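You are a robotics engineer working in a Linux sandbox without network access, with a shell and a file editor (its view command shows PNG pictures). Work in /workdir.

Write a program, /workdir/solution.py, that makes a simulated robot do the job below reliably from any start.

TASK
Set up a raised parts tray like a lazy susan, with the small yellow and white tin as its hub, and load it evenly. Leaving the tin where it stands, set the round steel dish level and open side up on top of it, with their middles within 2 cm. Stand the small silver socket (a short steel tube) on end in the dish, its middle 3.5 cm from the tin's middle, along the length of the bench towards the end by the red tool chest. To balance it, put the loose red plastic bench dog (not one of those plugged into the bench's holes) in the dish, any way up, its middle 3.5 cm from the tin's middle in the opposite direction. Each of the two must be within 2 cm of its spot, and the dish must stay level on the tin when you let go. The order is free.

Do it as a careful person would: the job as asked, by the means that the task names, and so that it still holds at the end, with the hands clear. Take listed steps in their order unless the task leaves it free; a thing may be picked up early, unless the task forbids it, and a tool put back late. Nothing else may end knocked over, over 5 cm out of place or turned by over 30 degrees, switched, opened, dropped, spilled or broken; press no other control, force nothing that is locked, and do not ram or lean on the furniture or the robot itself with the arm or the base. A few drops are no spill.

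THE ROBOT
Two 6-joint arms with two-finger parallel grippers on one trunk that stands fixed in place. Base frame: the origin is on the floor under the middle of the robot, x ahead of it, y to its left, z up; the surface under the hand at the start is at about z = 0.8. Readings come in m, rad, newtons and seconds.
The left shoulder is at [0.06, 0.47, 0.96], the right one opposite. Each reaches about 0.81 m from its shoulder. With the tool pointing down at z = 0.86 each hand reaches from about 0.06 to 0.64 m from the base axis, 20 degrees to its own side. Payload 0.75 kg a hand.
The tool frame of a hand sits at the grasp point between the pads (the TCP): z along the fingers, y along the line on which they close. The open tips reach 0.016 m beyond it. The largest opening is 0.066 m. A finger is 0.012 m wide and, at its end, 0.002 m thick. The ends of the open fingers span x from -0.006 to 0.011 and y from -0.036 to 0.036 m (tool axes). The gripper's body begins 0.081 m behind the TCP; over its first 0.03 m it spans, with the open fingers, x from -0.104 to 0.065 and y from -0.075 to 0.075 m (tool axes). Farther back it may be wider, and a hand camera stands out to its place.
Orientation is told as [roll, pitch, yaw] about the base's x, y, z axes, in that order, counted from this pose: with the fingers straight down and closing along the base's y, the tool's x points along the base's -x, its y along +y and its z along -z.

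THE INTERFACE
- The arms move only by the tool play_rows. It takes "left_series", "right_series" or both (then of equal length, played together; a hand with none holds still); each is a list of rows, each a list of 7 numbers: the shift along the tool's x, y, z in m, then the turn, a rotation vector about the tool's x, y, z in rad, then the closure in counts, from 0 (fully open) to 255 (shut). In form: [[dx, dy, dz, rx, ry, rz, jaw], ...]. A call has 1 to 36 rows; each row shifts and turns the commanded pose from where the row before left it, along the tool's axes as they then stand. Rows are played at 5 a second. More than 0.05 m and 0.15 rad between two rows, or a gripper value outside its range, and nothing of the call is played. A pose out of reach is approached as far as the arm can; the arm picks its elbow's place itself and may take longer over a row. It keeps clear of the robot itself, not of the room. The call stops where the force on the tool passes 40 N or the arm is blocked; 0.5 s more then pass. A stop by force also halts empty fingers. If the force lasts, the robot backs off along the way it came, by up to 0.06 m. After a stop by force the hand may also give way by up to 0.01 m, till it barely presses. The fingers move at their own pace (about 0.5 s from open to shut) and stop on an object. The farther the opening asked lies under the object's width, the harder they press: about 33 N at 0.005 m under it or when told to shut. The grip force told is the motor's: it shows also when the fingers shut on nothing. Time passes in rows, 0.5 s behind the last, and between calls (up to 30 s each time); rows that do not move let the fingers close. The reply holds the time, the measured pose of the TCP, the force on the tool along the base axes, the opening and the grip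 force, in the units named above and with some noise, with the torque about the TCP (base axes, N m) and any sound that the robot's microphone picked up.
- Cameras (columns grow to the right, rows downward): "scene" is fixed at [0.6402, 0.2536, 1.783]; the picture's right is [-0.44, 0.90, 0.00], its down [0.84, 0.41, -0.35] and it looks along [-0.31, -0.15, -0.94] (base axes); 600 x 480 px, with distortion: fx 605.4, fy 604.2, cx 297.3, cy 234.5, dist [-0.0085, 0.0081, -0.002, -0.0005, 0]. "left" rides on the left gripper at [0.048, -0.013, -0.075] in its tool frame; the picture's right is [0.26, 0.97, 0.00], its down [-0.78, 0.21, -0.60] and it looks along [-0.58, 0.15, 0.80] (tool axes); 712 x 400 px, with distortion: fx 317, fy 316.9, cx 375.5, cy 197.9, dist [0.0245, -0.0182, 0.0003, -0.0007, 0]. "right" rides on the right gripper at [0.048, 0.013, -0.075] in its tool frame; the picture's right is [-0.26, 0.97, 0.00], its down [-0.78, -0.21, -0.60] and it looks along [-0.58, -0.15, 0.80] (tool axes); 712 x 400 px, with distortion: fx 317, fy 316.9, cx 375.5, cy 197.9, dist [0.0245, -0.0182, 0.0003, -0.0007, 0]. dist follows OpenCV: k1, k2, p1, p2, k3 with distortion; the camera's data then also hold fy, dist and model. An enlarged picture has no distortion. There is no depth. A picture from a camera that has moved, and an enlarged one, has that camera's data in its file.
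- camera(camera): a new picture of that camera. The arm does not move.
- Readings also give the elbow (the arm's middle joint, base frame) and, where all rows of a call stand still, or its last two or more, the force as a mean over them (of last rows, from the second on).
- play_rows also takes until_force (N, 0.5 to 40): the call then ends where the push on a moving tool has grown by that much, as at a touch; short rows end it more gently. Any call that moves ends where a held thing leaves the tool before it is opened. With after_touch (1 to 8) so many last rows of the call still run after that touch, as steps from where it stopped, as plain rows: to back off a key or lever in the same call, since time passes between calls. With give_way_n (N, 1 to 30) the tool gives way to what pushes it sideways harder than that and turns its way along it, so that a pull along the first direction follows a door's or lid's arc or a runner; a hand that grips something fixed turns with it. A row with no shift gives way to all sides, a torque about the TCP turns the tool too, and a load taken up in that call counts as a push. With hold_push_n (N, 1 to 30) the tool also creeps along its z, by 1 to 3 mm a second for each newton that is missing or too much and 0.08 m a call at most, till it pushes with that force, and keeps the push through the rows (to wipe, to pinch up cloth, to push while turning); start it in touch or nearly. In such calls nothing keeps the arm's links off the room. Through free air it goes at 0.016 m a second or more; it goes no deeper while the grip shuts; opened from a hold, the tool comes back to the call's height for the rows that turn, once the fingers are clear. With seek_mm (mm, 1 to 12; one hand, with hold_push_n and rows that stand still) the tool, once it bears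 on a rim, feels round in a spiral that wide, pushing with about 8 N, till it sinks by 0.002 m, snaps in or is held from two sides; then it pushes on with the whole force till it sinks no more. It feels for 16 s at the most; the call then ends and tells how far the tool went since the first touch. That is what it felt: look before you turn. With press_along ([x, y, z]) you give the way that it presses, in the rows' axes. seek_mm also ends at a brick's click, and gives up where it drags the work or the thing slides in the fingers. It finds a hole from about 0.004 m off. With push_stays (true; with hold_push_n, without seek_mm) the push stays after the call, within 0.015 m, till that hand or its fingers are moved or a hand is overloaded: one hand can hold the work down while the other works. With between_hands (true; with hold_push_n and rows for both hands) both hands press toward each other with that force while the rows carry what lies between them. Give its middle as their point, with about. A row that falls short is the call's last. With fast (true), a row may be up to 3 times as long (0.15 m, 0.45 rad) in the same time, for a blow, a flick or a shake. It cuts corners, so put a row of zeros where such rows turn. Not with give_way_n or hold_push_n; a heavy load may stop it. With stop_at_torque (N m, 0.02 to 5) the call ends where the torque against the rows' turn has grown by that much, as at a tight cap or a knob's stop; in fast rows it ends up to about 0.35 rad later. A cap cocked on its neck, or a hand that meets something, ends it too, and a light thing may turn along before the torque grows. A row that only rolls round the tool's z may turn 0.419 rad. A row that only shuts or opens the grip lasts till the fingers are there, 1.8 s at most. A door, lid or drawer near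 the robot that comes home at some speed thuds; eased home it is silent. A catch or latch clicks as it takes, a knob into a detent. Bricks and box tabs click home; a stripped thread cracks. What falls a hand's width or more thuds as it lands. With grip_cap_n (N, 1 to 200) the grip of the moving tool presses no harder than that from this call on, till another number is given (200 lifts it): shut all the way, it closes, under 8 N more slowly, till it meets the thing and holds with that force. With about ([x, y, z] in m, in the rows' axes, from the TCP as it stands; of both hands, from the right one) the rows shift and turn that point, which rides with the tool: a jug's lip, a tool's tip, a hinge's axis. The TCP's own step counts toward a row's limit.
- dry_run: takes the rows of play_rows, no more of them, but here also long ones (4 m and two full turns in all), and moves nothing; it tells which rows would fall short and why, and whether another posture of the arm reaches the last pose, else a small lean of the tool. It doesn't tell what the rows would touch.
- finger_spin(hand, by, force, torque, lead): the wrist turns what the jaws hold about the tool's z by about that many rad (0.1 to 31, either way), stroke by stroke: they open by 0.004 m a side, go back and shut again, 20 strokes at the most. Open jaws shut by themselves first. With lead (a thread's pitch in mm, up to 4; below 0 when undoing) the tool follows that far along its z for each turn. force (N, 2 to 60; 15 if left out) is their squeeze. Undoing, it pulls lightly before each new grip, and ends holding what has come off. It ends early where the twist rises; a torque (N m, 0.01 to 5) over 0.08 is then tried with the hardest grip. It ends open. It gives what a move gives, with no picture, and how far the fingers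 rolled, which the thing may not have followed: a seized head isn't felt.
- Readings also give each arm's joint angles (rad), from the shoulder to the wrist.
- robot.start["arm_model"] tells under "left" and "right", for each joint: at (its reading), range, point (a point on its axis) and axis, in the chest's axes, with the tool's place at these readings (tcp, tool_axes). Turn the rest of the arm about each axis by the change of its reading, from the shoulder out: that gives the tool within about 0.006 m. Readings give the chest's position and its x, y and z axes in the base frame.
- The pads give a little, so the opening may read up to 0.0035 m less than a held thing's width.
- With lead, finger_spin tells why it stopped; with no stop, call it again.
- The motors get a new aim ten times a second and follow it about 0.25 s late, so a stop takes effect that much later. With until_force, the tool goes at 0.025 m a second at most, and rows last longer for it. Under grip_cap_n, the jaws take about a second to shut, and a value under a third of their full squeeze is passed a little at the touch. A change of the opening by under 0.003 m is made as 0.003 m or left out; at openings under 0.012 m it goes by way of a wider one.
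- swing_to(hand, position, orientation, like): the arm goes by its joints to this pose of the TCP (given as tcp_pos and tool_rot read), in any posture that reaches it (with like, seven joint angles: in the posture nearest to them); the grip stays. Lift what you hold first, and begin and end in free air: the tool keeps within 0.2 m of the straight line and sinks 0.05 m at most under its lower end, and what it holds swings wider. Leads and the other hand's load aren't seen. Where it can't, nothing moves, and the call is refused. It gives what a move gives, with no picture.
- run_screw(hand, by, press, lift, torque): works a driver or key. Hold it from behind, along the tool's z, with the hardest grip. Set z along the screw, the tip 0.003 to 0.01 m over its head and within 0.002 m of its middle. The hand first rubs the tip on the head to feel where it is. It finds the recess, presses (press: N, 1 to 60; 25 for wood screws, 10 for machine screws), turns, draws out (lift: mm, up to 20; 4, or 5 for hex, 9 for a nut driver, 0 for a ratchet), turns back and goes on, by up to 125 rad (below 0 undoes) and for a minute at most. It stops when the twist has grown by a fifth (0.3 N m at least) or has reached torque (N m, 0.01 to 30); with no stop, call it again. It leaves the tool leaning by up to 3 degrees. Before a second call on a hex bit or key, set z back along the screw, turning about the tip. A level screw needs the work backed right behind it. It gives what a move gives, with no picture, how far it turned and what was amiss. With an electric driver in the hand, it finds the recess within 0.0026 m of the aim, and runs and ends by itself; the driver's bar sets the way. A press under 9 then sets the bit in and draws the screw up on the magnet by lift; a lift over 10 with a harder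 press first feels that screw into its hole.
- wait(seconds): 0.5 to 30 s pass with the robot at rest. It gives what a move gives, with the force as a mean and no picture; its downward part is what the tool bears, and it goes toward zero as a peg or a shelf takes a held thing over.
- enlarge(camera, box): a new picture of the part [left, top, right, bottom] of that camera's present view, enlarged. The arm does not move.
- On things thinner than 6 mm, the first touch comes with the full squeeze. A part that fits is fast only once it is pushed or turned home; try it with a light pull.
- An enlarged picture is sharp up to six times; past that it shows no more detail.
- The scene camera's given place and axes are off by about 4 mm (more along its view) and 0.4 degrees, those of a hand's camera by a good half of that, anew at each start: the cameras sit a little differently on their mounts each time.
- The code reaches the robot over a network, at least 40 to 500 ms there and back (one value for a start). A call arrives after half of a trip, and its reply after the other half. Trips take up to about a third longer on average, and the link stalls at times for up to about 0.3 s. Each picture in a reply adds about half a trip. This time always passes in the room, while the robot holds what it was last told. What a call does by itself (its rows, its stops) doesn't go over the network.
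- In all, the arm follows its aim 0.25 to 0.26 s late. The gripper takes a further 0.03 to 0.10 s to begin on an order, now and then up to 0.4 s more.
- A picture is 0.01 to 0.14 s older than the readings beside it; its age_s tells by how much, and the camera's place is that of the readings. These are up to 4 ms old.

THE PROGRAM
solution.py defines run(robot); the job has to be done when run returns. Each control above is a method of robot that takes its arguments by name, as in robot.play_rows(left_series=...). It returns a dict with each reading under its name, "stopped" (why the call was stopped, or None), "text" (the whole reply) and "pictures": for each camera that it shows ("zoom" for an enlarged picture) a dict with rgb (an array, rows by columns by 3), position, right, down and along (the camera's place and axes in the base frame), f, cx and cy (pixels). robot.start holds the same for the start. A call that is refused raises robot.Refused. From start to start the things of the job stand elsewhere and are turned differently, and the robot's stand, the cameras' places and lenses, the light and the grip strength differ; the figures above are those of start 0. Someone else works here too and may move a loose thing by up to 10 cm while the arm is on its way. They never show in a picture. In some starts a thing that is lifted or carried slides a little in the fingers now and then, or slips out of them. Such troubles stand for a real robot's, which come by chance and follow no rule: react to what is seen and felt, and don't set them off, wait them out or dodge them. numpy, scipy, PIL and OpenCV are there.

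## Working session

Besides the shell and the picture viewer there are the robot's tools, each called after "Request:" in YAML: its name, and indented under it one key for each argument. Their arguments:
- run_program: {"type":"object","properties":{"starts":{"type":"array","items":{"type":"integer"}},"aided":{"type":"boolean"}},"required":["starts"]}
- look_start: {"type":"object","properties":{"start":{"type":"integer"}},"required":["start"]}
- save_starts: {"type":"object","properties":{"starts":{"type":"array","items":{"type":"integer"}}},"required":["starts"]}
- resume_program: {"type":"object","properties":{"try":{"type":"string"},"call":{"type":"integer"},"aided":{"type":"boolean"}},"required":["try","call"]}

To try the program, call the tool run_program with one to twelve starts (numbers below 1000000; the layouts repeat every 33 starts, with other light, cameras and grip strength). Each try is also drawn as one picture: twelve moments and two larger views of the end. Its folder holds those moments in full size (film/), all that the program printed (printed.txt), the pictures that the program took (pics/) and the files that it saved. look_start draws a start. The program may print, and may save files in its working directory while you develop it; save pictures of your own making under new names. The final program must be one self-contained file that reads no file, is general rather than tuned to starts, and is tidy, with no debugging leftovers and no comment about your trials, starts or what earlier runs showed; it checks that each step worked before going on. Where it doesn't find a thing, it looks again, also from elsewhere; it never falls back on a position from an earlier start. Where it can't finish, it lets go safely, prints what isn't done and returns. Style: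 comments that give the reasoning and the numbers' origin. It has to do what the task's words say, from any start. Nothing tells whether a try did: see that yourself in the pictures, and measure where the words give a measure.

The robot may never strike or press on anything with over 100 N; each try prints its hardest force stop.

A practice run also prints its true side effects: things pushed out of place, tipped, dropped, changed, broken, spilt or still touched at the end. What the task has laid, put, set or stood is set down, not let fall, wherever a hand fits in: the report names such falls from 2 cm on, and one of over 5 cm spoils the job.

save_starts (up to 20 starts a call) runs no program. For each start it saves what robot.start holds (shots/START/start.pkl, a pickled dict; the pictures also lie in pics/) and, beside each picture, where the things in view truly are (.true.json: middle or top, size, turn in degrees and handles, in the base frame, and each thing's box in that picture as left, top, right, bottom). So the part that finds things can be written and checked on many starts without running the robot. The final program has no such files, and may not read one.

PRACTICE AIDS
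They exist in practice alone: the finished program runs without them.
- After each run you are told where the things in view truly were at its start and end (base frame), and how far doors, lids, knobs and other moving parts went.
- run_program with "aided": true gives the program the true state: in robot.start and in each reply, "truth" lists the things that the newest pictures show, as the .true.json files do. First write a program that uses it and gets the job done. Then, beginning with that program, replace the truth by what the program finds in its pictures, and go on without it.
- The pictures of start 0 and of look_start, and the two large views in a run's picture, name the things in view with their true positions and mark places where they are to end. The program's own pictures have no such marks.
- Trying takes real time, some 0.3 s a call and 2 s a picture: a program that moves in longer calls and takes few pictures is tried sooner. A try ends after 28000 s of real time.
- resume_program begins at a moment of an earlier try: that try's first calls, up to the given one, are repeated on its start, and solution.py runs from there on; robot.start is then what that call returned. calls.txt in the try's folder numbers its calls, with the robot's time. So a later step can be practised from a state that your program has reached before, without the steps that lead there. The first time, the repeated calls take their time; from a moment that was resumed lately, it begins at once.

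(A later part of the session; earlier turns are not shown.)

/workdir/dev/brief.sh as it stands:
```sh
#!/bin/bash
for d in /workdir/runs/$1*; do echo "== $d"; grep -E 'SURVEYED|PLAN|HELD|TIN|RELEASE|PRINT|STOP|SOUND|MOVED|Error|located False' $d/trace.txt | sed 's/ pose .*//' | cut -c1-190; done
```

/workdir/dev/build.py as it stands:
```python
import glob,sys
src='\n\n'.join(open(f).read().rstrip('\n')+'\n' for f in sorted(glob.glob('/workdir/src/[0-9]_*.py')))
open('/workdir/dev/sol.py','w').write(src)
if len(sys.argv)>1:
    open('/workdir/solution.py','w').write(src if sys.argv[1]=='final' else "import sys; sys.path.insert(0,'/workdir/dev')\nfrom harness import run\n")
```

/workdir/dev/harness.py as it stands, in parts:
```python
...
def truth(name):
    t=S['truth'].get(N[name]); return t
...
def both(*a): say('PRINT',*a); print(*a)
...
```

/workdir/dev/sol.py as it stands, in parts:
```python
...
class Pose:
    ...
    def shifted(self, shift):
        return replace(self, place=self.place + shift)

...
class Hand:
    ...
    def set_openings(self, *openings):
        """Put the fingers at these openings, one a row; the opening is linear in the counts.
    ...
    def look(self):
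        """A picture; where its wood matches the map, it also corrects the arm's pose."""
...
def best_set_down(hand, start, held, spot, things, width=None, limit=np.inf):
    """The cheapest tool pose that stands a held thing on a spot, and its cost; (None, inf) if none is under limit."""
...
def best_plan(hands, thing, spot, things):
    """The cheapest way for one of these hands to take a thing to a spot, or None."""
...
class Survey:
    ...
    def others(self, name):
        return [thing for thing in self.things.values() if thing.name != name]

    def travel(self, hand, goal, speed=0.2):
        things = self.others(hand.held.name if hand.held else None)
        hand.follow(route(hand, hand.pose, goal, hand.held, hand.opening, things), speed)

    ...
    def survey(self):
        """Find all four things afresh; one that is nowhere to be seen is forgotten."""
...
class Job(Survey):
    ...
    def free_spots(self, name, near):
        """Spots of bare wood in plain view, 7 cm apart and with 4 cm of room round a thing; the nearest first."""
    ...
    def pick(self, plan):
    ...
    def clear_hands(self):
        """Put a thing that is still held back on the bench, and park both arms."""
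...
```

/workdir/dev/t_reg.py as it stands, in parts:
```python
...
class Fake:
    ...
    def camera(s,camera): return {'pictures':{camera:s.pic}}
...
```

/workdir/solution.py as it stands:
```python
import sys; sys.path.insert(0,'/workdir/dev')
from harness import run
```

Request:
run_program:
  starts: [36,118,75,100,106]
  aided: true

```text
start 36: the program ran to its end; ended at 320 s after 204 calls; force stops 0; side effects: none; picture: runs/020_start36/film.png
truly, at the start (base frame, m): steel parts dish middle [0.37, 0.351, 0.821], turned 87.0 degrees; small wax polish tin middle [0.338, 0.083, 0.836], turned -90.0 degrees; thirteen millimetre socket middle [0.52, -0.081, 0.814], turned -7.0 degrees; bench dog middle [0.337, 0.004, 0.82], turned -66.0 degrees; left vice crank middle [0.353, -0.001, 0.739], turned to 0.0 degrees (shut -144.0, open 4680.0); sanding block middle [0.625, 0.405, 0.815], turned -82.0 degrees; marker pen middle [0.6, 0.266, 0.809], turned 5.0 degrees; marker cap middle [0.605, 0.215, 0.81], turned 5.0 degrees; sponge middle [0.78, 0.415, 0.816]; rusty steel plate middle [0.785, 0.312, 0.803], turned -2.0 degrees
truly, at the end (base frame, m): steel parts dish middle [0.342, 0.08, 0.893], turned 41.0 degrees; small wax polish tin middle [0.338, 0.083, 0.836], turned -90.0 degrees; thirteen millimetre socket middle [0.338, 0.12, 0.9], turned 16.0 degrees; bench dog middle [0.337, 0.045, 0.906], turned -105.0 degrees
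truly, parts that move: left vice crank turns from -144 (shut) to 4680 (open) degrees: 0 at the start, 0 to 0 on the way, 0 at the end; vice jaw slides from -2 (shut) to 65 (open) mm: 0 at the start, 0 to 0 on the way, 0 at the end; right vice crank turns from -144 (shut) to 4680 (open) degrees: 0 at the start, 0 to 0 on the way, 0 at the end
The dish is on the tin, with the socket and the dog at their spots.
sim 320s real 415s cpu 80s pics 84

start 118: the program ran to its end; ended at 278 s after 164 calls; force stops 0; side effects: none; picture: runs/020_start118/film.png
truly, at the start (base frame, m): steel parts dish middle [0.452, 0.486, 0.821], turned 100.0 degrees; small wax polish tin middle [0.411, 0.174, 0.836], turned -90.0 degrees; thirteen millimetre socket middle [0.504, 0.101, 0.814], turned 131.0 degrees; bench dog middle [0.376, -0.05, 0.82], turned -17.0 degrees; left vice crank middle [0.353, 0.049, 0.739], turned to 0.0 degrees (shut -144.0, open 4680.0); marker pen middle [0.6, 0.316, 0.809], turned 5.0 degrees; sanding block middle [0.625, 0.455, 0.815], turned -82.0 degrees; marker cap middle [0.605, 0.265, 0.81], turned 5.0 degrees
truly, at the end (base frame, m): steel parts dish middle [0.411, 0.175, 0.893], turned 58.0 degrees; small wax polish tin middle [0.411, 0.174, 0.836], turned -90.0 degrees; thirteen millimetre socket middle [0.412, 0.207, 0.9], turned 149.0 degrees; bench dog middle [0.409, 0.139, 0.906], turned 0.0 degrees
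truly, parts that move: left vice crank turns from -144 (shut) to 4680 (open) degrees: 0 at the start, 0 to 0 on the way, 0 at the end; vice jaw slides from -2 (shut) to 65 (open) mm: 0 at the start, 0 to 0 on the way, 0 at the end
The dish is on the tin, with the socket and the dog at their spots.
sim 274s real 356s cpu 54s pics 61

start 75: the program ran to its end; ended at 294 s after 161 calls; force stops 0; side effects: none; picture: runs/020_start75/film.png
truly, at the start (base frame, m): steel parts dish middle [0.35, 0.344, 0.821], turned 129.0 degrees; small wax polish tin middle [0.339, 0.134, 0.836], turned -90.0 degrees; thirteen millimetre socket middle [0.482, -0.075, 0.814], turned 90.0 degrees; bench dog middle [0.426, 0.017, 0.82], turned -66.0 degrees; left vice crank middle [0.353, -0.001, 0.739], turned to 0.0 degrees (shut -144.0, open 4680.0); marker pen middle [0.6, 0.266, 0.809], turned 5.0 degrees; marker cap middle [0.605, 0.215, 0.81], turned 5.0 degrees; sanding block middle [0.625, 0.405, 0.815], turned -82.0 degrees
truly, at the end (base frame, m): steel parts dish middle [0.339, 0.137, 0.893], turned 112.0 degrees; small wax polish tin middle [0.339, 0.134, 0.836], turned -90.0 degrees; thirteen millimetre socket middle [0.34, 0.169, 0.9], turned 148.0 degrees; bench dog middle [0.34, 0.101, 0.906], turned -90.0 degrees
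truly, parts that move: left vice crank turns from -144 (shut) to 4680 (open) degrees: 0 at the start, 0 to 0 on the way, 0 at the end; vice jaw slides from -2 (shut) to 65 (open) mm: 0 at the start, 0 to 0 on the way, 0 at the end
The dish is on the tin, with the socket and the dog at their spots.
sim 290s real 365s cpu 61s pics 60

start 100: the program ran to its end; ended at 807 s after 445 calls; force stops 0; side effects: none; picture: runs/020_start100/film.png
truly, at the start (base frame, m): steel parts dish middle [0.379, 0.393, 0.821], turned 94.0 degrees; small wax polish tin middle [0.339, 0.086, 0.836], turned -90.0 degrees; thirteen millimetre socket middle [0.522, 0.047, 0.814], turned 139.0 degrees; bench dog middle [0.361, -0.023, 0.82], turned 149.0 degrees; left vice crank middle [0.353, -0.051, 0.739], turned to 0.0 degrees (shut -144.0, open 4680.0); marker cap middle [0.605, 0.165, 0.81], turned 5.0 degrees; marker pen middle [0.6, 0.216, 0.809], turned 5.0 degrees; sanding block middle [0.625, 0.355, 0.815], turned -82.0 degrees
truly, at the end (base frame, m): steel parts dish middle [0.34, 0.085, 0.893], turned 15.0 degrees; thirteen millimetre socket middle [0.341, 0.12, 0.9], turned -145.0 degrees; bench dog middle [0.339, 0.05, 0.899], turned -15.0 degrees
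truly, parts that move: left vice crank turns from -144 (shut) to 4680 (open) degrees: 0 at the start, 0 to 0 on the way, 0 at the end; vice jaw slides from -2 (shut) to 65 (open) mm: 0 at the start, 0 to 0 on the way, 0 at the end; right vice crank turns from -144 (shut) to 4680 (open) degrees: 0 at the start, 0 to 0 on the way, 0 at the end
Setback: the right arm was stopped: stopped in row 8 (right hand): the held thing left the tool; the commanded pose is now the measured one.
The dish is on the tin, with the socket and the dog at their spots.
sim 805s real 912s cpu 166s pics 167

start 106: the program ran to its end; ended at 315 s after 159 calls; force stops 0; side effects: none; picture: runs/020_start106/film.png
truly, at the start (base frame, m): steel parts dish middle [0.512, 0.274, 0.821], turned -44.0 degrees; small wax polish tin middle [0.422, 0.029, 0.836], turned -90.0 degrees; thirteen millimetre socket middle [0.555, -0.232, 0.814], turned 11.0 degrees; bench dog middle [0.447, -0.066, 0.82], turned -69.0 degrees; marker pen middle [0.65, 0.266, 0.809], turned 5.0 degrees; marker cap middle [0.655, 0.215, 0.81], turned 5.0 degrees; left vice crank middle [0.403, -0.001, 0.739], turned to 0.0 degrees (shut -144.0, open 4680.0); sanding block middle [0.675, 0.405, 0.815], turned -82.0 degrees
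truly, at the end (base frame, m): steel parts dish middle [0.429, 0.026, 0.893], turned -64.0 degrees; small wax polish tin middle [0.423, 0.028, 0.836], turned -90.0 degrees; thirteen millimetre socket middle [0.422, 0.066, 0.9], turned 20.0 degrees; bench dog middle [0.42, -0.008, 0.906], turned -120.0 degrees
truly, parts that move: left vice crank turns from -144 (shut) to 4680 (open) degrees: 0 at the start, 0 to 0 on the way, 0 at the end; vice jaw slides from -2 (shut) to 65 (open) mm: 0 at the start, 0 to 0 on the way, 0 at the end
The dish is on the tin, with the socket and the dog at their spots.
sim 312s real 388s cpu 61s pics 60
```

```bash
cd /workdir; dev/brief.sh 020_start100 | grep -vE 'HELD' | cut -c1-150 | head -70;  dev/brief.sh 020_start106 | grep -E 'HELD dish|RELEASE|SURV' | cut -c1-150 | head -12
```

```text
== /workdir/runs/020_start100
[  5.1 c13 p11] SURVEYED dish 0.84 [-1.  -0.1  0. ] tin 0.81 [0. 0. 0.] dog 1.02 [0.  0.3 0.5] socket 1.01 [-0.3  0.7  0. ]
[  5.1 c13 p11] PLAN dog right cost 0.89 spot [ 380. -100.  800.] tilt 10 width 0.044
[ 60.6 c42 p19] RELEASE dog foot over support -2.1
[ 72.7 c51 p23] SURVEYED dish 0.84 [-1.  0.  0.] tin 0.81 [-0.1  0.1  0. ] dog 1.02 [ 0.5  0.7 -0.5] socket 0.98 [-0.2  0.4  0. ]
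[ 72.7 c51 p23] PLAN dish left cost 0.91 spot [342.7  94.1 872. ] tilt 20 width 0.002
[125.2 c82 p35] RELEASE dish foot over support -0.8
[135.6 c89 p38] SURVEYED tin 0.81 [-0.1  1.1  0. ] dish 0.71 [-0.8  0.1  0. ] dog 1.02 [ 0.6  0.7 -0.5] socket 0.99 [-0.2  0.4  0. ]
[151.2 c94 p39] TIN moved [0. 0. 0.] fit 0.81 err [-0.1  1.1  0. ]
[151.2 c94 p39] PLAN socket left cost 1.49 spot [342.7 129.1 886. ] tilt 20 width 0.018
[183.9 c111 p46]  look left located False
[186.3 c113 p47]  look left located False
[195.2 c120 p47] RELEASE socket foot over support 0.8
[206.8 c127 p50] SURVEYED tin 0.81 [-0.1  1.1  0. ] dish 0.70 [-0.7 -0.1  0. ] dog 1.02 [ 0.6  0.7 -0.5] socket 0.77 [-0.3 -1.   0. ]
[206.8 c127 p50] PLAN dog right cost 1.33 spot [342.7  59.1 886. ] tilt 20 width 0.027
[240.3 c143 p56] STOPPED stopped in row 8 (right hand): the held thing left the tool; the commanded
[240.3 c143 p56] PRINT Setback: the right arm was stopped: stopped in row 8 (right hand): the held thing left the tool; the commanded
[336.8 c181 p72] SURVEYED tin 0.81 [-0.1  1.1  0. ] dish 0.70 [-0.7 -0.2  0. ] socket 0.76 [-0.1 -0.9  0. ]
[336.8 c181 p72] PLAN socket left cost 0.51 spot [520. 240. 800.] tilt 0 width 0.018
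[381.2 c208 p80] RELEASE socket foot over support 1.2
[480.4 c248 p95] SURVEYED tin 0.81 [-0.1  1.1  0. ] dish 0.71 [-0.7 -0.2  0. ] socket 1.10 [-0.6  0.7  0. ]
[480.4 c248 p95] PLAN dish left cost 0.87 spot [440. 340. 800.] tilt 20 width 0.002
[533.9 c278 p106] RELEASE dish foot over support -1.4
[548.0 c294 p117] SURVEYED dish 0.85 [-0.8 -0.   0. ] tin 0.81 [-0.4 -0.4  0. ] dog 1.03 [-0.  -0.3  0.5] socket 1.09 [-0.6  0.7  0. ]
[548.0 c294 p117] PLAN dog right cost 0.71 spot [400. -60. 800.] tilt 0 width 0.019
[602.6 c324 p125] RELEASE dog foot over support -5.1
[615.1 c333 p129] SURVEYED dish 0.85 [-0.6  0.1  0. ] tin 0.81 [-0.5 -0.4  0. ] dog 1.04 [0.1 0.1 0.5] socket 1.09 [-0.6  0.7  0. ]
[615.1 c333 p129] PLAN dish left cost 0.89 spot [343.2  93.6 872. ] tilt 20 width 0.002
[666.5 c364 p141] RELEASE dish foot over support -1.4
[676.9 c371 p144] SURVEYED tin 0.81 [-0.5  0.6  0. ] dish 0.71 [-1.2 -0.5  0. ] dog 1.04 [0.2 0.4 0.5] socket 1.09 [-0.6  0.7  0. ]
[692.5 c376 p145] TIN moved [0. 0. 0.] fit 0.81 err [-0.5  0.6  0. ]
[692.5 c376 p145] PLAN socket left cost 0.50 spot [343.2 128.6 886. ] tilt 0 width 0.018
[737.4 c404 p153] RELEASE socket foot over support -3.6
[747.0 c411 p156] SURVEYED tin 0.81 [-0.5  0.6  0. ] dish 0.68 [-0.8 -0.8  0. ] dog 1.04 [0.2 0.1 0.5] socket 0.76 [-0.6 -0.8  0. ]
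[747.0 c411 p156] PLAN dog right cost 1.53 spot [343.2  58.6 886. ] tilt 20 width 0.044
[794.9 c438 p164] RELEASE dog foot over support -1.3
[804.7 c445 p167] SURVEYED tin 0.81 [-0.5  0.6  0. ] dish 0.66 [-0.9 -0.8  0. ] dog 0.95 [ 0.9 -1.2  0.5] socket 0.76 [-0.9 -0.3  0. ]
[804.7 c445 p167] PRINT The dish is on the tin, with the socket and the dog at their spots.
[  4.4 c12 p10] SURVEYED dish 0.83 [0.4 0.2 0. ] tin 0.74 [0. 0. 0.] dog 1.00 [ 2.1 -8.7  0.5] socket 0.94 [ 0.7 -0.2  0. ]
[ 70.6 c40 p18] RELEASE dog foot over support -1.3
[ 84.9 c49 p22] SURVEYED dish 0.84 [0.4 0.1 0. ] tin 0.74 [-0.   0.1  0. ] dog 1.00 [ 0.3  0.4 -0.5] socket 0.95 [ 0.7 -0.2  0. ]
[115.5 c63 p28]   HELD dish [  9.  -61.5  35.3] lean 1 width 2.9 | true [  9.  -61.5  35.4] err [ 0.   0.1 -0.1] tilt 1 foot 0.814
[122.2 c66 p30]   HELD dish [  9.3 -61.6  37.2] lean 2 width 2.9 | true [  9.2 -61.6  36.1] err [ 0.1 -0.   1.1] tilt 0 foot 0.908
[130.0 c70 p33]   HELD dish [  9.8 -61.5  35.3] lean 1 width 2.9 | true [  9.3 -61.5  37.2] err [ 0.5 -0.  -1.9] tilt 2 foot 0.913
[145.0 c78 p34] RELEASE dish foot over support 3.3
[156.8 c85 p37] SURVEYED tin 0.74 [-1.   1.1  0. ] dish 0.83 [ 0.2 -0.4  0. ] dog 1.00 [ 0.4  0.4 -0.5] socket 0.93 [ 0.7 -0.2  0. ]
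[231.8 c117 p46] RELEASE socket foot over support -1.1
[243.2 c124 p49] SURVEYED tin 0.74 [-1.   1.1  0. ] dish 0.82 [ 0.3 -0.7  0. ] dog 1.00 [ 0.4  0.4 -0.5] socket 0.72 [-1.2  0.5  0. ]
[300.5 c152 p57] RELEASE dog foot over support -1.7
[311.5 c159 p60] SURVEYED tin 0.74 [-1.   1.1  0. ] dish 0.73 [-0.4 -0.3  0. ] dog 0.79 [-1.7 -0.5  0.5] socket 0.78 [-0.1  0.2  0. ]
```

```bash
cd /workdir && python dev/build.py final && python -c "import ast;ast.parse(open('solution.py').read())" && wc -l solution.py
```

```text
1538 solution.py
```

Request:
run_program:
  starts: [132,134,136,137,138]

```text
start 132: the program ran to its end; ended at 202 s after 126 calls; force stops 0; side effects: none; picture: runs/021_start132/film.png
truly, at the start (base frame, m): steel parts dish middle [0.469, 0.394, 0.821], turned -66.0 degrees; small wax polish tin middle [0.395, 0.075, 0.836], turned -90.0 degrees; thirteen millimetre socket middle [0.515, -0.101, 0.814], turned -36.0 degrees; bench dog middle [0.497, -0.186, 0.82], turned -156.0 degrees; left vice crank middle [0.353, -0.051, 0.739], turned to 0.0 degrees (shut -144.0, open 4680.0); marker pen middle [0.6, 0.216, 0.809], turned 5.0 degrees; marker cap middle [0.605, 0.165, 0.81], turned 5.0 degrees; sanding block middle [0.625, 0.355, 0.815], turned -82.0 degrees
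truly, at the end (base frame, m): steel parts dish middle [0.396, 0.074, 0.893], turned -100.0 degrees; small wax polish tin middle [0.396, 0.075, 0.836], turned -89.0 degrees; thirteen millimetre socket middle [0.395, 0.113, 0.9], turned -45.0 degrees; bench dog middle [0.392, 0.039, 0.906], turned -120.0 degrees
truly, parts that move: left vice crank turns from -144 (shut) to 4680 (open) degrees: 0 at the start, 0 to 0 on the way, 0 at the end; vice jaw slides from -2 (shut) to 65 (open) mm: 0 at the start, 0 to 0 on the way, 0 at the end
The dish is on the tin, with the socket and the dog at their spots.

start 134: the program ran to its end; ended at 212 s after 127 calls; force stops 0; side effects: none; picture: runs/021_start134/film.png
truly, at the start (base frame, m): steel parts dish middle [0.434, 0.326, 0.821], turned -11.0 degrees; small wax polish tin middle [0.335, 0.044, 0.836], turned -90.0 degrees; thirteen millimetre socket middle [0.491, -0.207, 0.814], turned 2.0 degrees; bench dog middle [0.453, -0.124, 0.82], turned -46.0 degrees; marker cap middle [0.605, 0.215, 0.81], turned 5.0 degrees; marker pen middle [0.6, 0.266, 0.809], turned 5.0 degrees; left vice crank middle [0.353, -0.001, 0.739], turned to 0.0 degrees (shut -144.0, open 4680.0); sanding block middle [0.625, 0.405, 0.815], turned -82.0 degrees
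truly, at the end (base frame, m): steel parts dish middle [0.333, 0.043, 0.893], turned -31.0 degrees; small wax polish tin middle [0.336, 0.044, 0.836], turned -91.0 degrees; thirteen millimetre socket middle [0.337, 0.081, 0.9], turned 32.0 degrees; bench dog middle [0.335, 0.009, 0.906], turned -105.0 degrees
truly, parts that move: left vice crank turns from -144 (shut) to 4680 (open) degrees: 0 at the start, 0 to 0 on the way, 0 at the end; vice jaw slides from -2 (shut) to 65 (open) mm: 0 at the start, 0 to 0 on the way, 0 at the end
The dish is on the tin, with the socket and the dog at their spots.

start 136: the program ran to its end; ended at 190 s after 123 calls; force stops 0; side effects: none; picture: runs/021_start136/film.png
truly, at the start (base frame, m): steel parts dish middle [0.337, 0.232, 0.821], turned 172.0 degrees; small wax polish tin middle [0.338, 0.052, 0.836], turned -90.0 degrees; thirteen millimetre socket middle [0.493, -0.003, 0.814], turned 140.0 degrees; bench dog middle [0.393, -0.252, 0.82], turned 90.0 degrees; left vice crank middle [0.353, -0.001, 0.739], turned to 0.0 degrees (shut -144.0, open 4680.0); marker cap middle [0.605, 0.215, 0.81], turned 5.0 degrees; marker pen middle [0.6, 0.266, 0.809], turned 5.0 degrees
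truly, at the end (base frame, m): steel parts dish middle [0.338, 0.05, 0.893], turned 149.0 degrees; small wax polish tin middle [0.338, 0.051, 0.836], turned -91.0 degrees; thirteen millimetre socket middle [0.337, 0.09, 0.9], turned 134.0 degrees; bench dog middle [0.336, 0.019, 0.906], turned 90.0 degrees
truly, parts that move: left vice crank turns from -144 (shut) to 4680 (open) degrees: 0 at the start, 0 to 0 on the way, 0 at the end; vice jaw slides from -2 (shut) to 65 (open) mm: 0 at the start, 0 to 0 on the way, 0 at the end; right vice crank turns from -144 (shut) to 4680 (open) degrees: 0 at the start, 0 to 0 on the way, 0 at the end
The dish is on the tin, with the socket and the dog at their spots.

start 137: the program ran to its end; ended at 196 s after 128 calls; force stops 0; side effects: none; picture: runs/021_start137/film.png
truly, at the start (base frame, m): steel parts dish middle [0.443, 0.061, 0.821], turned -129.0 degrees; small wax polish tin middle [0.354, -0.108, 0.836], turned -90.0 degrees; thirteen millimetre socket middle [0.515, -0.279, 0.814], turned 73.0 degrees; bench dog middle [0.336, -0.379, 0.82], turned -77.0 degrees; left vice crank middle [0.353, 0.049, 0.739], turned to 0.0 degrees (shut -144.0, open 4680.0); right vice crank middle [0.353, -0.582, 0.739], turned to 0.0 degrees (shut -144.0, open 4680.0); vice jaw middle [0.676, -0.267, 0.789], slid to 0.0 (shut -0.002, open 0.065)
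truly, at the end (base frame, m): steel parts dish middle [0.356, -0.105, 0.893], turned -133.0 degrees; small wax polish tin middle [0.355, -0.107, 0.836], turned -90.0 degrees; thirteen millimetre socket middle [0.354, -0.069, 0.9], turned 148.0 degrees; bench dog middle [0.354, -0.143, 0.906], turned -75.0 degrees
truly, parts that move: left vice crank turns from -144 (shut) to 4680 (open) degrees: 0 at the start, 0 to 0 on the way, 0 at the end; right vice crank turns from -144 (shut) to 4680 (open) degrees: 0 at the start, 0 to 0 on the way, 0 at the end; vice jaw slides from -2 (shut) to 65 (open) mm: 0 at the start, 0 to 0 on the way, 0 at the end
The dish is on the tin, with the socket and the dog at their spots.

start 138: the program ran to its end; ended at 202 s after 129 calls; force stops 0; side effects: none; picture: runs/021_start138/film.png
truly, at the start (base frame, m): steel parts dish middle [0.496, 0.214, 0.821], turned 59.0 degrees; small wax polish tin middle [0.47, -0.112, 0.836], turned -90.0 degrees; thirteen millimetre socket middle [0.531, -0.298, 0.814], turned 77.0 degrees; bench dog middle [0.549, -0.362, 0.82], turned -10.0 degrees; left vice crank middle [0.403, -0.001, 0.739], turned to 0.0 degrees (shut -144.0, open 4680.0); marker cap middle [0.655, 0.215, 0.81], turned 5.0 degrees; marker pen middle [0.65, 0.266, 0.809], turned 5.0 degrees
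truly, at the end (base frame, m): steel parts dish middle [0.472, -0.113, 0.893], turned -23.0 degrees; small wax polish tin middle [0.471, -0.113, 0.836], turned -89.0 degrees; thirteen millimetre socket middle [0.472, -0.075, 0.9], turned 29.0 degrees; bench dog middle [0.47, -0.146, 0.906], turned 14.0 degrees
truly, parts that move: left vice crank turns from -144 (shut) to 4680 (open) degrees: 0 at the start, 0 to 0 on the way, 0 at the end; vice jaw slides from -2 (shut) to 65 (open) mm: 0 at the start, 0 to 0 on the way, 0 at the end; right vice crank turns from -144 (shut) to 4680 (open) degrees: 0 at the start, 0 to 0 on the way, 0 at the end
The dish is on the tin, with the socket and the dog at their spots.
```

```bash
cd /workdir && cp solution.py dev/final_v1.py && python dev/build.py stub
```

```text
(no output)
```

Request:
run_program:
  starts: [173,175,176,177,181,182]
  aided: true

```text
start 173: the program ran to its end; ended at 227 s after 148 calls; force stops 0; side effects: none; picture: runs/022_start173/film.png
truly, at the start (base frame, m): steel parts dish middle [0.46, 0.098, 0.821], turned 14.0 degrees; small wax polish tin middle [0.405, -0.046, 0.836], turned -90.0 degrees; thirteen millimetre socket middle [0.486, -0.226, 0.814], turned 4.0 degrees; bench dog middle [0.355, -0.269, 0.82], turned 168.0 degrees; left vice crank middle [0.353, 0.049, 0.739], turned to 0.0 degrees (shut -144.0, open 4680.0); marker cap middle [0.605, 0.265, 0.81], turned 5.0 degrees; marker pen middle [0.6, 0.316, 0.809], turned 5.0 degrees
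truly, at the end (base frame, m): steel parts dish middle [0.406, -0.047, 0.893], turned 27.0 degrees; small wax polish tin middle [0.406, -0.048, 0.836], turned -91.0 degrees; thirteen millimetre socket middle [0.404, -0.01, 0.9], turned -34.0 degrees; bench dog middle [0.405, -0.079, 0.899], turned -180.0 degrees
truly, parts that move: left vice crank turns from -144 (shut) to 4680 (open) degrees: 0 at the start, 0 to 0 on the way, 0 at the end; vice jaw slides from -2 (shut) to 65 (open) mm: 0 at the start, 0 to 0 on the way, 0 at the end; right vice crank turns from -144 (shut) to 4680 (open) degrees: 0 at the start, 0 to 0 on the way, 0 at the end
Setback: the dog is not where it was.
The dish is on the tin, with the socket and the dog at their spots.
sim 224s real 294s cpu 60s pics 62

start 175: the program ran to its end; ended at 220 s after 145 calls; force stops 0; side effects: none; picture: runs/022_start175/film.png
truly, at the start (base frame, m): steel parts dish middle [0.352, 0.265, 0.821], turned 65.0 degrees; small wax polish tin middle [0.322, 0.019, 0.836], turned -90.0 degrees; thirteen millimetre socket middle [0.458, -0.225, 0.814], turned 157.0 degrees; bench dog middle [0.397, -0.091, 0.82], turned -70.0 degrees; left vice crank middle [0.353, 0.049, 0.739], turned to 0.0 degrees (shut -144.0, open 4680.0)
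truly, at the end (base frame, m): steel parts dish middle [0.322, 0.018, 0.893], turned 20.0 degrees; small wax polish tin middle [0.323, 0.018, 0.836], turned -92.0 degrees; thirteen millimetre socket middle [0.323, 0.054, 0.9], turned -171.0 degrees; bench dog middle [0.323, -0.017, 0.903], turned 105.0 degrees
truly, parts that move: left vice crank turns from -144 (shut) to 4680 (open) degrees: 0 at the start, 0 to 0 on the way, 0 at the end; vice jaw slides from -2 (shut) to 65 (open) mm: 0 at the start, 0 to 0 on the way, 0 at the end; right vice crank turns from -144 (shut) to 4680 (open) degrees: 0 at the start, 0 to 0 on the way, 0 at the end
Setback: the dog is not where it was.
The dish is on the tin, with the socket and the dog at their spots.
sim 218s real 295s cpu 54s pics 62

start 176: the program ran to its end; ended at 211 s after 127 calls; force stops 0; side effects: none; picture: runs/022_start176/film.png
truly, at the start (base frame, m): steel parts dish middle [0.472, 0.164, 0.821], turned -2.0 degrees; small wax polish tin middle [0.329, -0.002, 0.836], turned -90.0 degrees; thirteen millimetre socket middle [0.52, -0.194, 0.814], turned -66.0 degrees; bench dog middle [0.41, -0.163, 0.82], turned -115.0 degrees; left vice crank middle [0.353, -0.051, 0.739], turned to 0.0 degrees (shut -144.0, open 4680.0); marker cap middle [0.605, 0.165, 0.81], turned 5.0 degrees; marker pen middle [0.6, 0.216, 0.809], turned 5.0 degrees; sanding block middle [0.625, 0.355, 0.815], turned -82.0 degrees
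truly, at the end (base frame, m): steel parts dish middle [0.33, -0.003, 0.893], turned -18.0 degrees; small wax polish tin middle [0.329, -0.003, 0.836], turned -90.0 degrees; thirteen millimetre socket middle [0.329, 0.034, 0.9], turned -46.0 degrees; bench dog middle [0.328, -0.037, 0.906], turned -105.0 degrees
truly, parts that move: left vice crank turns from -144 (shut) to 4680 (open) degrees: 0 at the start, 0 to 0 on the way, 0 at the end; vice jaw slides from -2 (shut) to 65 (open) mm: 0 at the start, 0 to 0 on the way, 0 at the end
The dish is on the tin, with the socket and the dog at their spots.
sim 208s real 261s cpu 43s pics 50

start 177: the program ran to its end; ended at 956 s after 433 calls; force stops 0; side effects: dog on the floor; picture: runs/022_start177/film.png
truly, at the start (base frame, m): steel parts dish middle [0.4, 0.119, 0.821], turned -135.0 degrees; small wax polish tin middle [0.334, -0.238, 0.836], turned -90.0 degrees; thirteen millimetre socket middle [0.491, -0.304, 0.814], turned 18.0 degrees; bench dog middle [0.316, -0.435, 0.82], turned -141.0 degrees; left vice crank middle [0.353, -0.051, 0.739], turned to 0.0 degrees (shut -144.0, open 4680.0); right vice crank middle [0.353, -0.682, 0.739], turned to 0.0 degrees (shut -144.0, open 4680.0); marker cap middle [0.605, 0.165, 0.81], turned 5.0 degrees; marker pen middle [0.6, 0.216, 0.809], turned 5.0 degrees; vice jaw middle [0.676, -0.367, 0.789], slid to 0.0 (shut -0.002, open 0.065)
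truly, at the end (base frame, m): steel parts dish middle [0.376, -0.055, 0.821], turned -123.0 degrees; small wax polish tin middle [0.337, -0.236, 0.836], turned -92.0 degrees; thirteen millimetre socket middle [0.42, -0.39, 0.814], turned 96.0 degrees; bench dog middle [-0.035, -0.257, 0.017], turned -75.0 degrees
truly, parts that move: left vice crank turns from -144 (shut) to 4680 (open) degrees: 0 at the start, 0 to 0 on the way, 0 at the end; right vice crank turns from -144 (shut) to 4680 (open) degrees: 0 at the start, 0 to 0 on the way, 0 at the end; vice jaw slides from -2 (shut) to 65 (open) mm: 0 at the start, 0 to 0 on the way, 0 at the end
Setback: the right arm was stopped: stopped in row 8 (right hand): the held thing left the tool; the commanded pose is now the measured one.
Setback: the socket is not where it was.
Setback: the dog is not to be seen.
Setback: the dog is not to be seen.
Not done: the dish and the socket and the dog.
sim 952s real 1059s cpu 162s pics 175

start 181: the program ran to its end; ended at 202 s after 126 calls; force stops 0; side effects: none; picture: runs/022_start181/film.png
truly, at the start (base frame, m): steel parts dish middle [0.414, 0.192, 0.821], turned -45.0 degrees; small wax polish tin middle [0.392, 0.031, 0.836], turned -90.0 degrees; thirteen millimetre socket middle [0.447, -0.077, 0.814], turned -113.0 degrees; bench dog middle [0.328, -0.277, 0.82], turned -18.0 degrees; left vice crank middle [0.353, -0.001, 0.739], turned to 0.0 degrees (shut -144.0, open 4680.0); marker cap middle [0.605, 0.215, 0.81], turned 5.0 degrees; marker pen middle [0.6, 0.266, 0.809], turned 5.0 degrees; vice jaw middle [0.676, -0.317, 0.789], slid to 0.0 (shut -0.002, open 0.065); sanding block middle [0.625, 0.405, 0.815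], turned -82.0 degrees
truly, at the end (base frame, m): steel parts dish middle [0.391, 0.031, 0.893], turned -66.0 degrees; small wax polish tin middle [0.392, 0.031, 0.836], turned -90.0 degrees; thirteen millimetre socket middle [0.394, 0.068, 0.9], turned -128.0 degrees; bench dog middle [0.394, -0.002, 0.906], turned -90.0 degrees
truly, parts that move: left vice crank turns from -144 (shut) to 4680 (open) degrees: 0 at the start, 0 to 0 on the way, 0 at the end; vice jaw slides from -2 (shut) to 65 (open) mm: 0 at the start, 0 to 0 on the way, 0 at the end; right vice crank turns from -144 (shut) to 4680 (open) degrees: 0 at the start, 0 to 0 on the way, 0 at the end
The dish is on the tin, with the socket and the dog at their spots.
sim 200s real 255s cpu 41s pics 49

start 182: the program ran to its end; ended at 247 s after 158 calls; force stops 0; side effects: none; picture: runs/022_start182/film.png
truly, at the start (base frame, m): steel parts dish middle [0.449, 0.089, 0.821], turned 131.0 degrees; small wax polish tin middle [0.366, -0.22, 0.836], turned -90.0 degrees; thirteen millimetre socket middle [0.498, -0.316, 0.814], turned -151.0 degrees; bench dog middle [0.371, -0.329, 0.82], turned 69.0 degrees; left vice crank middle [0.353, -0.001, 0.739], turned to 0.0 degrees (shut -144.0, open 4680.0); right vice crank middle [0.353, -0.632, 0.739], turned to 0.0 degrees (shut -144.0, open 4680.0); marker cap middle [0.605, 0.215, 0.81], turned 5.0 degrees; vice jaw middle [0.676, -0.317, 0.789], slid to 0.0 (shut -0.002, open 0.065)
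truly, at the end (base frame, m): steel parts dish middle [0.37, -0.216, 0.893], turned 122.0 degrees; small wax polish tin middle [0.368, -0.219, 0.836], turned -91.0 degrees; thirteen millimetre socket middle [0.367, -0.185, 0.9], turned -65.0 degrees; bench dog middle [0.368, -0.256, 0.906], turned 75.0 degrees
truly, parts that move: left vice crank turns from -144 (shut) to 4680 (open) degrees: 0 at the start, 0 to 0 on the way, 0 at the end; right vice crank turns from -144 (shut) to 4680 (open) degrees: 0 at the start, 0 to 0 on the way, 0 at the end; vice jaw slides from -2 (shut) to 65 (open) mm: 0 at the start, 0 to 0 on the way, 0 at the end
The dish is on the tin, with the socket and the dog at their spots.
sim 244s real 316s cpu 55s pics 61
```

```bash
cd /workdir && dev/brief.sh 022_start177 | cut -c1-170 | head -32; grep -n -B12 -A3 'STOPPED' runs/022_start177/trace.txt | cut -c1-170
```

```text
== /workdir/runs/022_start177
[  6.0 c12 p10] SURVEYED dish 0.69 [1.2 3.5 0. ] tin 0.60 [0. 0. 0.] dog 1.00 [ 0.3 -2.1  0.5] socket 1.09 [ 2.2 -0.6  0. ]
[  6.0 c12 p10] PLAN dish right cost 0.94 spot [ 336.2 -245.   872. ] tilt 20 width 0.002
[ 36.7 c26 p16]   HELD dish [  0.8 -63.2  37.8] lean 1 width 3.7 | true [  2.7 -61.2  33.8] err [-1.9 -2.   4. ] tilt 1 foot 0.813
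[ 45.4 c29 p18]   HELD dish [ -1.8 -62.8  41.2] lean 5 width 3.1 | true [ -1.1 -60.5  41.3] err [-0.7 -2.3 -0.2] tilt 5 foot 0.892
[ 50.9 c32 p20]  look right located False
[ 50.9 c33 p21]   HELD dish [ -0.1 -63.2  44.2] lean 1 width 2.4 | true [  1.6 -62.2  44.6] err [-1.8 -1.  -0.4] tilt 3 foot 0.909
[ 55.6 c35 p22]  look right located False
[ 66.9 c43 p22] RELEASE dish foot over support -0.7
[ 76.1 c50 p25] SURVEYED tin 0.60 [-3. -3.  0.] dish 0.68 [1.2 0.9 0. ] dog 1.00 [ 0.2 -2.1  0.5] socket 1.07 [ 2.2 -0.6  0. ]
[ 93.8 c55 p26] TIN moved [0. 0. 0.] fit 0.60 err [-3. -3.  0.]
[ 93.8 c55 p26] PLAN socket right cost 0.51 spot [ 336.2 -210.   886. ] tilt 0 width 0.018
[118.0 c68 p31]   HELD socket [ 3.6 -0.   5. ] lean 0 width 17.3 | true [5.2 0.5 5.1] err [-1.5 -0.5 -0. ] tilt 1 foot 0.823
[120.9 c70 p32]   HELD socket [ 3.6 -0.   5. ] lean 0 width 17.0 | true [4.4 0.5 6.5] err [-0.8 -0.5 -1.5] tilt 0 foot 0.905
[125.3 c72 p33]   HELD socket [ 3.6 -0.   5. ] lean 0 width 17.0 | true [3.9 0.5 6.5] err [-0.3 -0.5 -1.4] tilt 0 foot 0.908
[138.2 c82 p34] RELEASE socket foot over support -1.4
[147.9 c89 p37] SURVEYED tin 0.60 [-3. -3.  0.] dish 0.69 [0.3 0.9 0. ] dog 1.00 [ 0.3 -2.1  0.5] socket 0.90 [0.3 0.9 0. ]
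[147.9 c89 p37] PLAN dog right cost 0.63 spot [ 336.2 -280.   886. ] tilt 0 width 0.027
[175.9 c102 p42]   HELD dog [ 1.2 -0.3 14.9] lean 1 width 26.9 | true [-0.9  1.2 15.2] err [ 2.1 -1.4 -0.3] tilt 0 foot 0.821
[178.9 c104 p43]   HELD dog [ 1.  -0.4 15.2] lean 1 width 26.9 | true [-0.3  0.9 15.9] err [ 1.3 -1.4 -0.6] tilt 0 foot 0.839
[183.3 c105 p43] STOPPED stopped in row 8 (right hand): the held thing left the tool; the commanded
[183.3 c105 p43] SOUND heard: thud
[183.3 c105 p43] PRINT Setback: the right arm was stopped: stopped in row 8 (right hand): the held thing left the tool; the commanded
[187.9 c106 p43] MOVED bench dog [0.105, -0.447, 0.079] -> [-0.035, -0.257, 0.017] tilt 61 since pic 43
[255.7 c134 p56]  look left located False
[265.8 c137 p57] SURVEYED tin 0.60 [-3. -3.  0.] dish 0.70 [0.3 1.  0. ] socket 0.91 [0.1 0.8 0. ]
[265.8 c137 p57] PLAN socket right cost 0.51 spot [320. -80. 800.] tilt 0 width 0.018
[281.2 c142 p58] MOVED thirteen millimetre socket [0.335, -0.202, 0.9] -> [0.342, -0.264, 0.9] tilt 0 since pic 58
[281.2 c143 p59] PRINT Setback: the socket is not where it was.
[354.1 c171 p71]  look left located False
[364.1 c181 p79] SURVEYED tin 0.60 [-3. -3.  0.] dish 0.70 [0.3 1.  0. ] socket 0.85 [0.4 0.1 0. ]
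[364.1 c181 p79] PLAN socket right cost 0.56 spot [ 336.2 -210.   886. ] tilt 0 width 0.018
145-[175.9 c102 p42]  look right located True pose [ 321.3 -442.6  857.2] jump [-0.1  0.1  2.2] 0.1deg errors [  0.2   3.9 -17.9 -35.3 -11.8  20.   -8.   -5.9  -1. ]
146-[175.9 c102 p42]   fit dog fit 0.90 at [ 320.5 -443.5  842.3] foot 821.7 lean 0.8 | true d [ 1.5 -9.5  0.3] foot 821 tilt 0 moved [ 0.5  0.  -0.3] 0.9
147-[175.9 c102 p42]   fit dog fit 0.90 at [ 320.9 -443.5  841.9] foot 821.1 lean 1.6 | true d [ 1.9 -9.5 -0.1] foot 821 tilt 0 moved [ 0.9  0.1 -0.7] 1.6
148-[175.9 c102 p42]   fit dog fit 0.90 at [ 320.8 -443.5  842. ] foot 821.4 lean 1.0 | true d [ 1.8 -9.5  0. ] foot 821 tilt 0 moved [ 0.8  0.1 11.4] 1.0
149-[175.9 c102 p42]   HELD dog [ 1.2 -0.3 14.9] lean 1 width 26.9 | true [-0.9  1.2 15.2] err [ 2.1 -1.4 -0.3] tilt 0 foot 0.821
150-[175.9 c102 p42] SET_DOWN
151-[178.9 c103 p42]  follow right n 3 to [ 324.1 -410.1  875.1] err [ 0.5 -0.4  2.1] 0.4deg q [0.24, 0.14, 2.11, 0.03, 0.92, -0.6] sag [0, 0, 5, 2, -1, 0]
152-[178.9 c104 p43]  look right located True pose [ 324.7 -409.9  875.9] jump [-0.   0.6 -1.3] 0.2deg errors [  1.5   7.1 -16.8 -36.3 -14.9  18.6  -7.9  -5.4  -1.1]
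153-[178.9 c104 p43]   fit dog fit 0.90 at [ 324.3 -410.9  860.7] foot 840.0 lean 0.9 | true d [ 2.3 -8.9  0.7] foot 839 tilt 0 moved [ 0.3  0.1 -0.3] 0.9
154-[178.9 c104 p43]   fit dog fit 0.90 at [ 324.5 -410.8  860.5] foot 839.7 lean 1.5 | true d [ 2.5 -8.8  0.5] foot 839 tilt 0 moved [ 0.4  0.2 -0.4] 1.5
155-[178.9 c104 p43]   fit dog fit 0.90 at [ 324.5 -410.8  860.5] foot 839.7 lean 1.8 | true d [ 2.5 -8.8  0.5] foot 839 tilt 0 moved [ 0.4  0.2 11.5] 1.8
156-[178.9 c104 p43]   HELD dog [ 1.  -0.4 15.2] lean 1 width 26.9 | true [-0.3  0.9 15.9] err [ 1.3 -1.4 -0.6] tilt 0 foot 0.839
157:[183.3 c105 p43] STOPPED stopped in row 8 (right hand): the held thing left the tool; the commanded pose is now the measured one
158-[183.3 c105 p43] SOUND heard: thud
159-[183.3 c105 p43] PRINT Setback: the right arm was stopped: stopped in row 8 (right hand): the held thing left the tool; the commanded pose is now the measured one.
160-[187.9 c106 p43] MOVED bench dog [0.105, -0.447, 0.079] -> [-0.035, -0.257, 0.017] tilt 61 since pic 43
```

View /workdir/runs/022_start177/film.png

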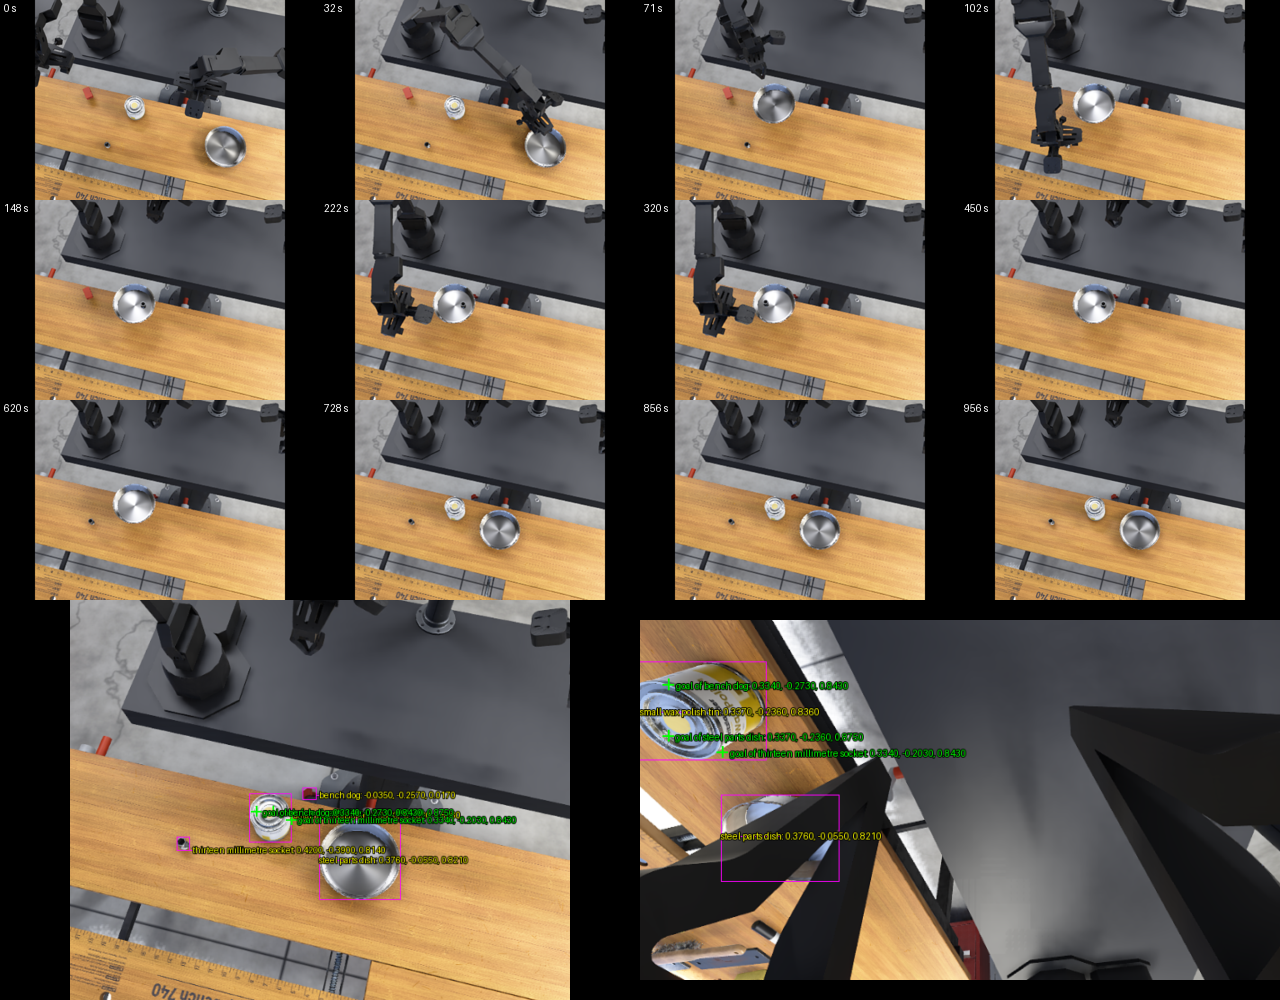

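```bash
cd /workdir && cat > dev/scenario_bounce.py <<'E'
START=int(os.getcwd().split('start')[-1])
NAME={5:'dog',12:'dog',18:'dog',38:'socket',45:'socket',51:'socket'}[START]
def scenario(robot):
    job=Job(robot); other='socket' if NAME=='dog' else 'dog'
    for k in range(12):
        h=(0.14,0.09,0.03)[k%3]
        try:
            job.clear_hands(); job.survey()
            if NAME not in job.things: say('PRINT lost'); return
            spot=job.free_spots(NAME,np.array([.40,job.things[NAME].place[1]*.3-.3,BENCH]))[0]
            plan=best_plan(job.hands,job.things[NAME],spot,job.others(NAME))
            if not plan: say('PRINT no plan'); return
            say(f'PLAN width {plan.grasp.width} play {plan.grasp.play} cost {plan.cost:.1f}')
            job.pick(plan); hand=plan.hand
            tool,_=best_set_down(hand,hand.pose,hand.held,spot,job.others(NAME))
            job.travel(hand,tool.shifted(h*UP),.12); hand.look(); a=truth(NAME)
            hand.set_openings(hand.opening+.008,hand.opening+.008); hand.held=None; robot.wait(seconds=3); job.clear_hands(); robot.camera(camera='scene'); b=truth(NAME)
            print(f"DROP h {h} tilt {a['tilt']} from {a['centre'][:2]} by {mm(np.array(b['centre'])-a['centre'])[:2]} z {b['centre'][2]}")
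        except Setback as e: both('Setback',e)
E
cp dev/scenario_bounce.py dev/scenario.py
```

```text
(no output)
```

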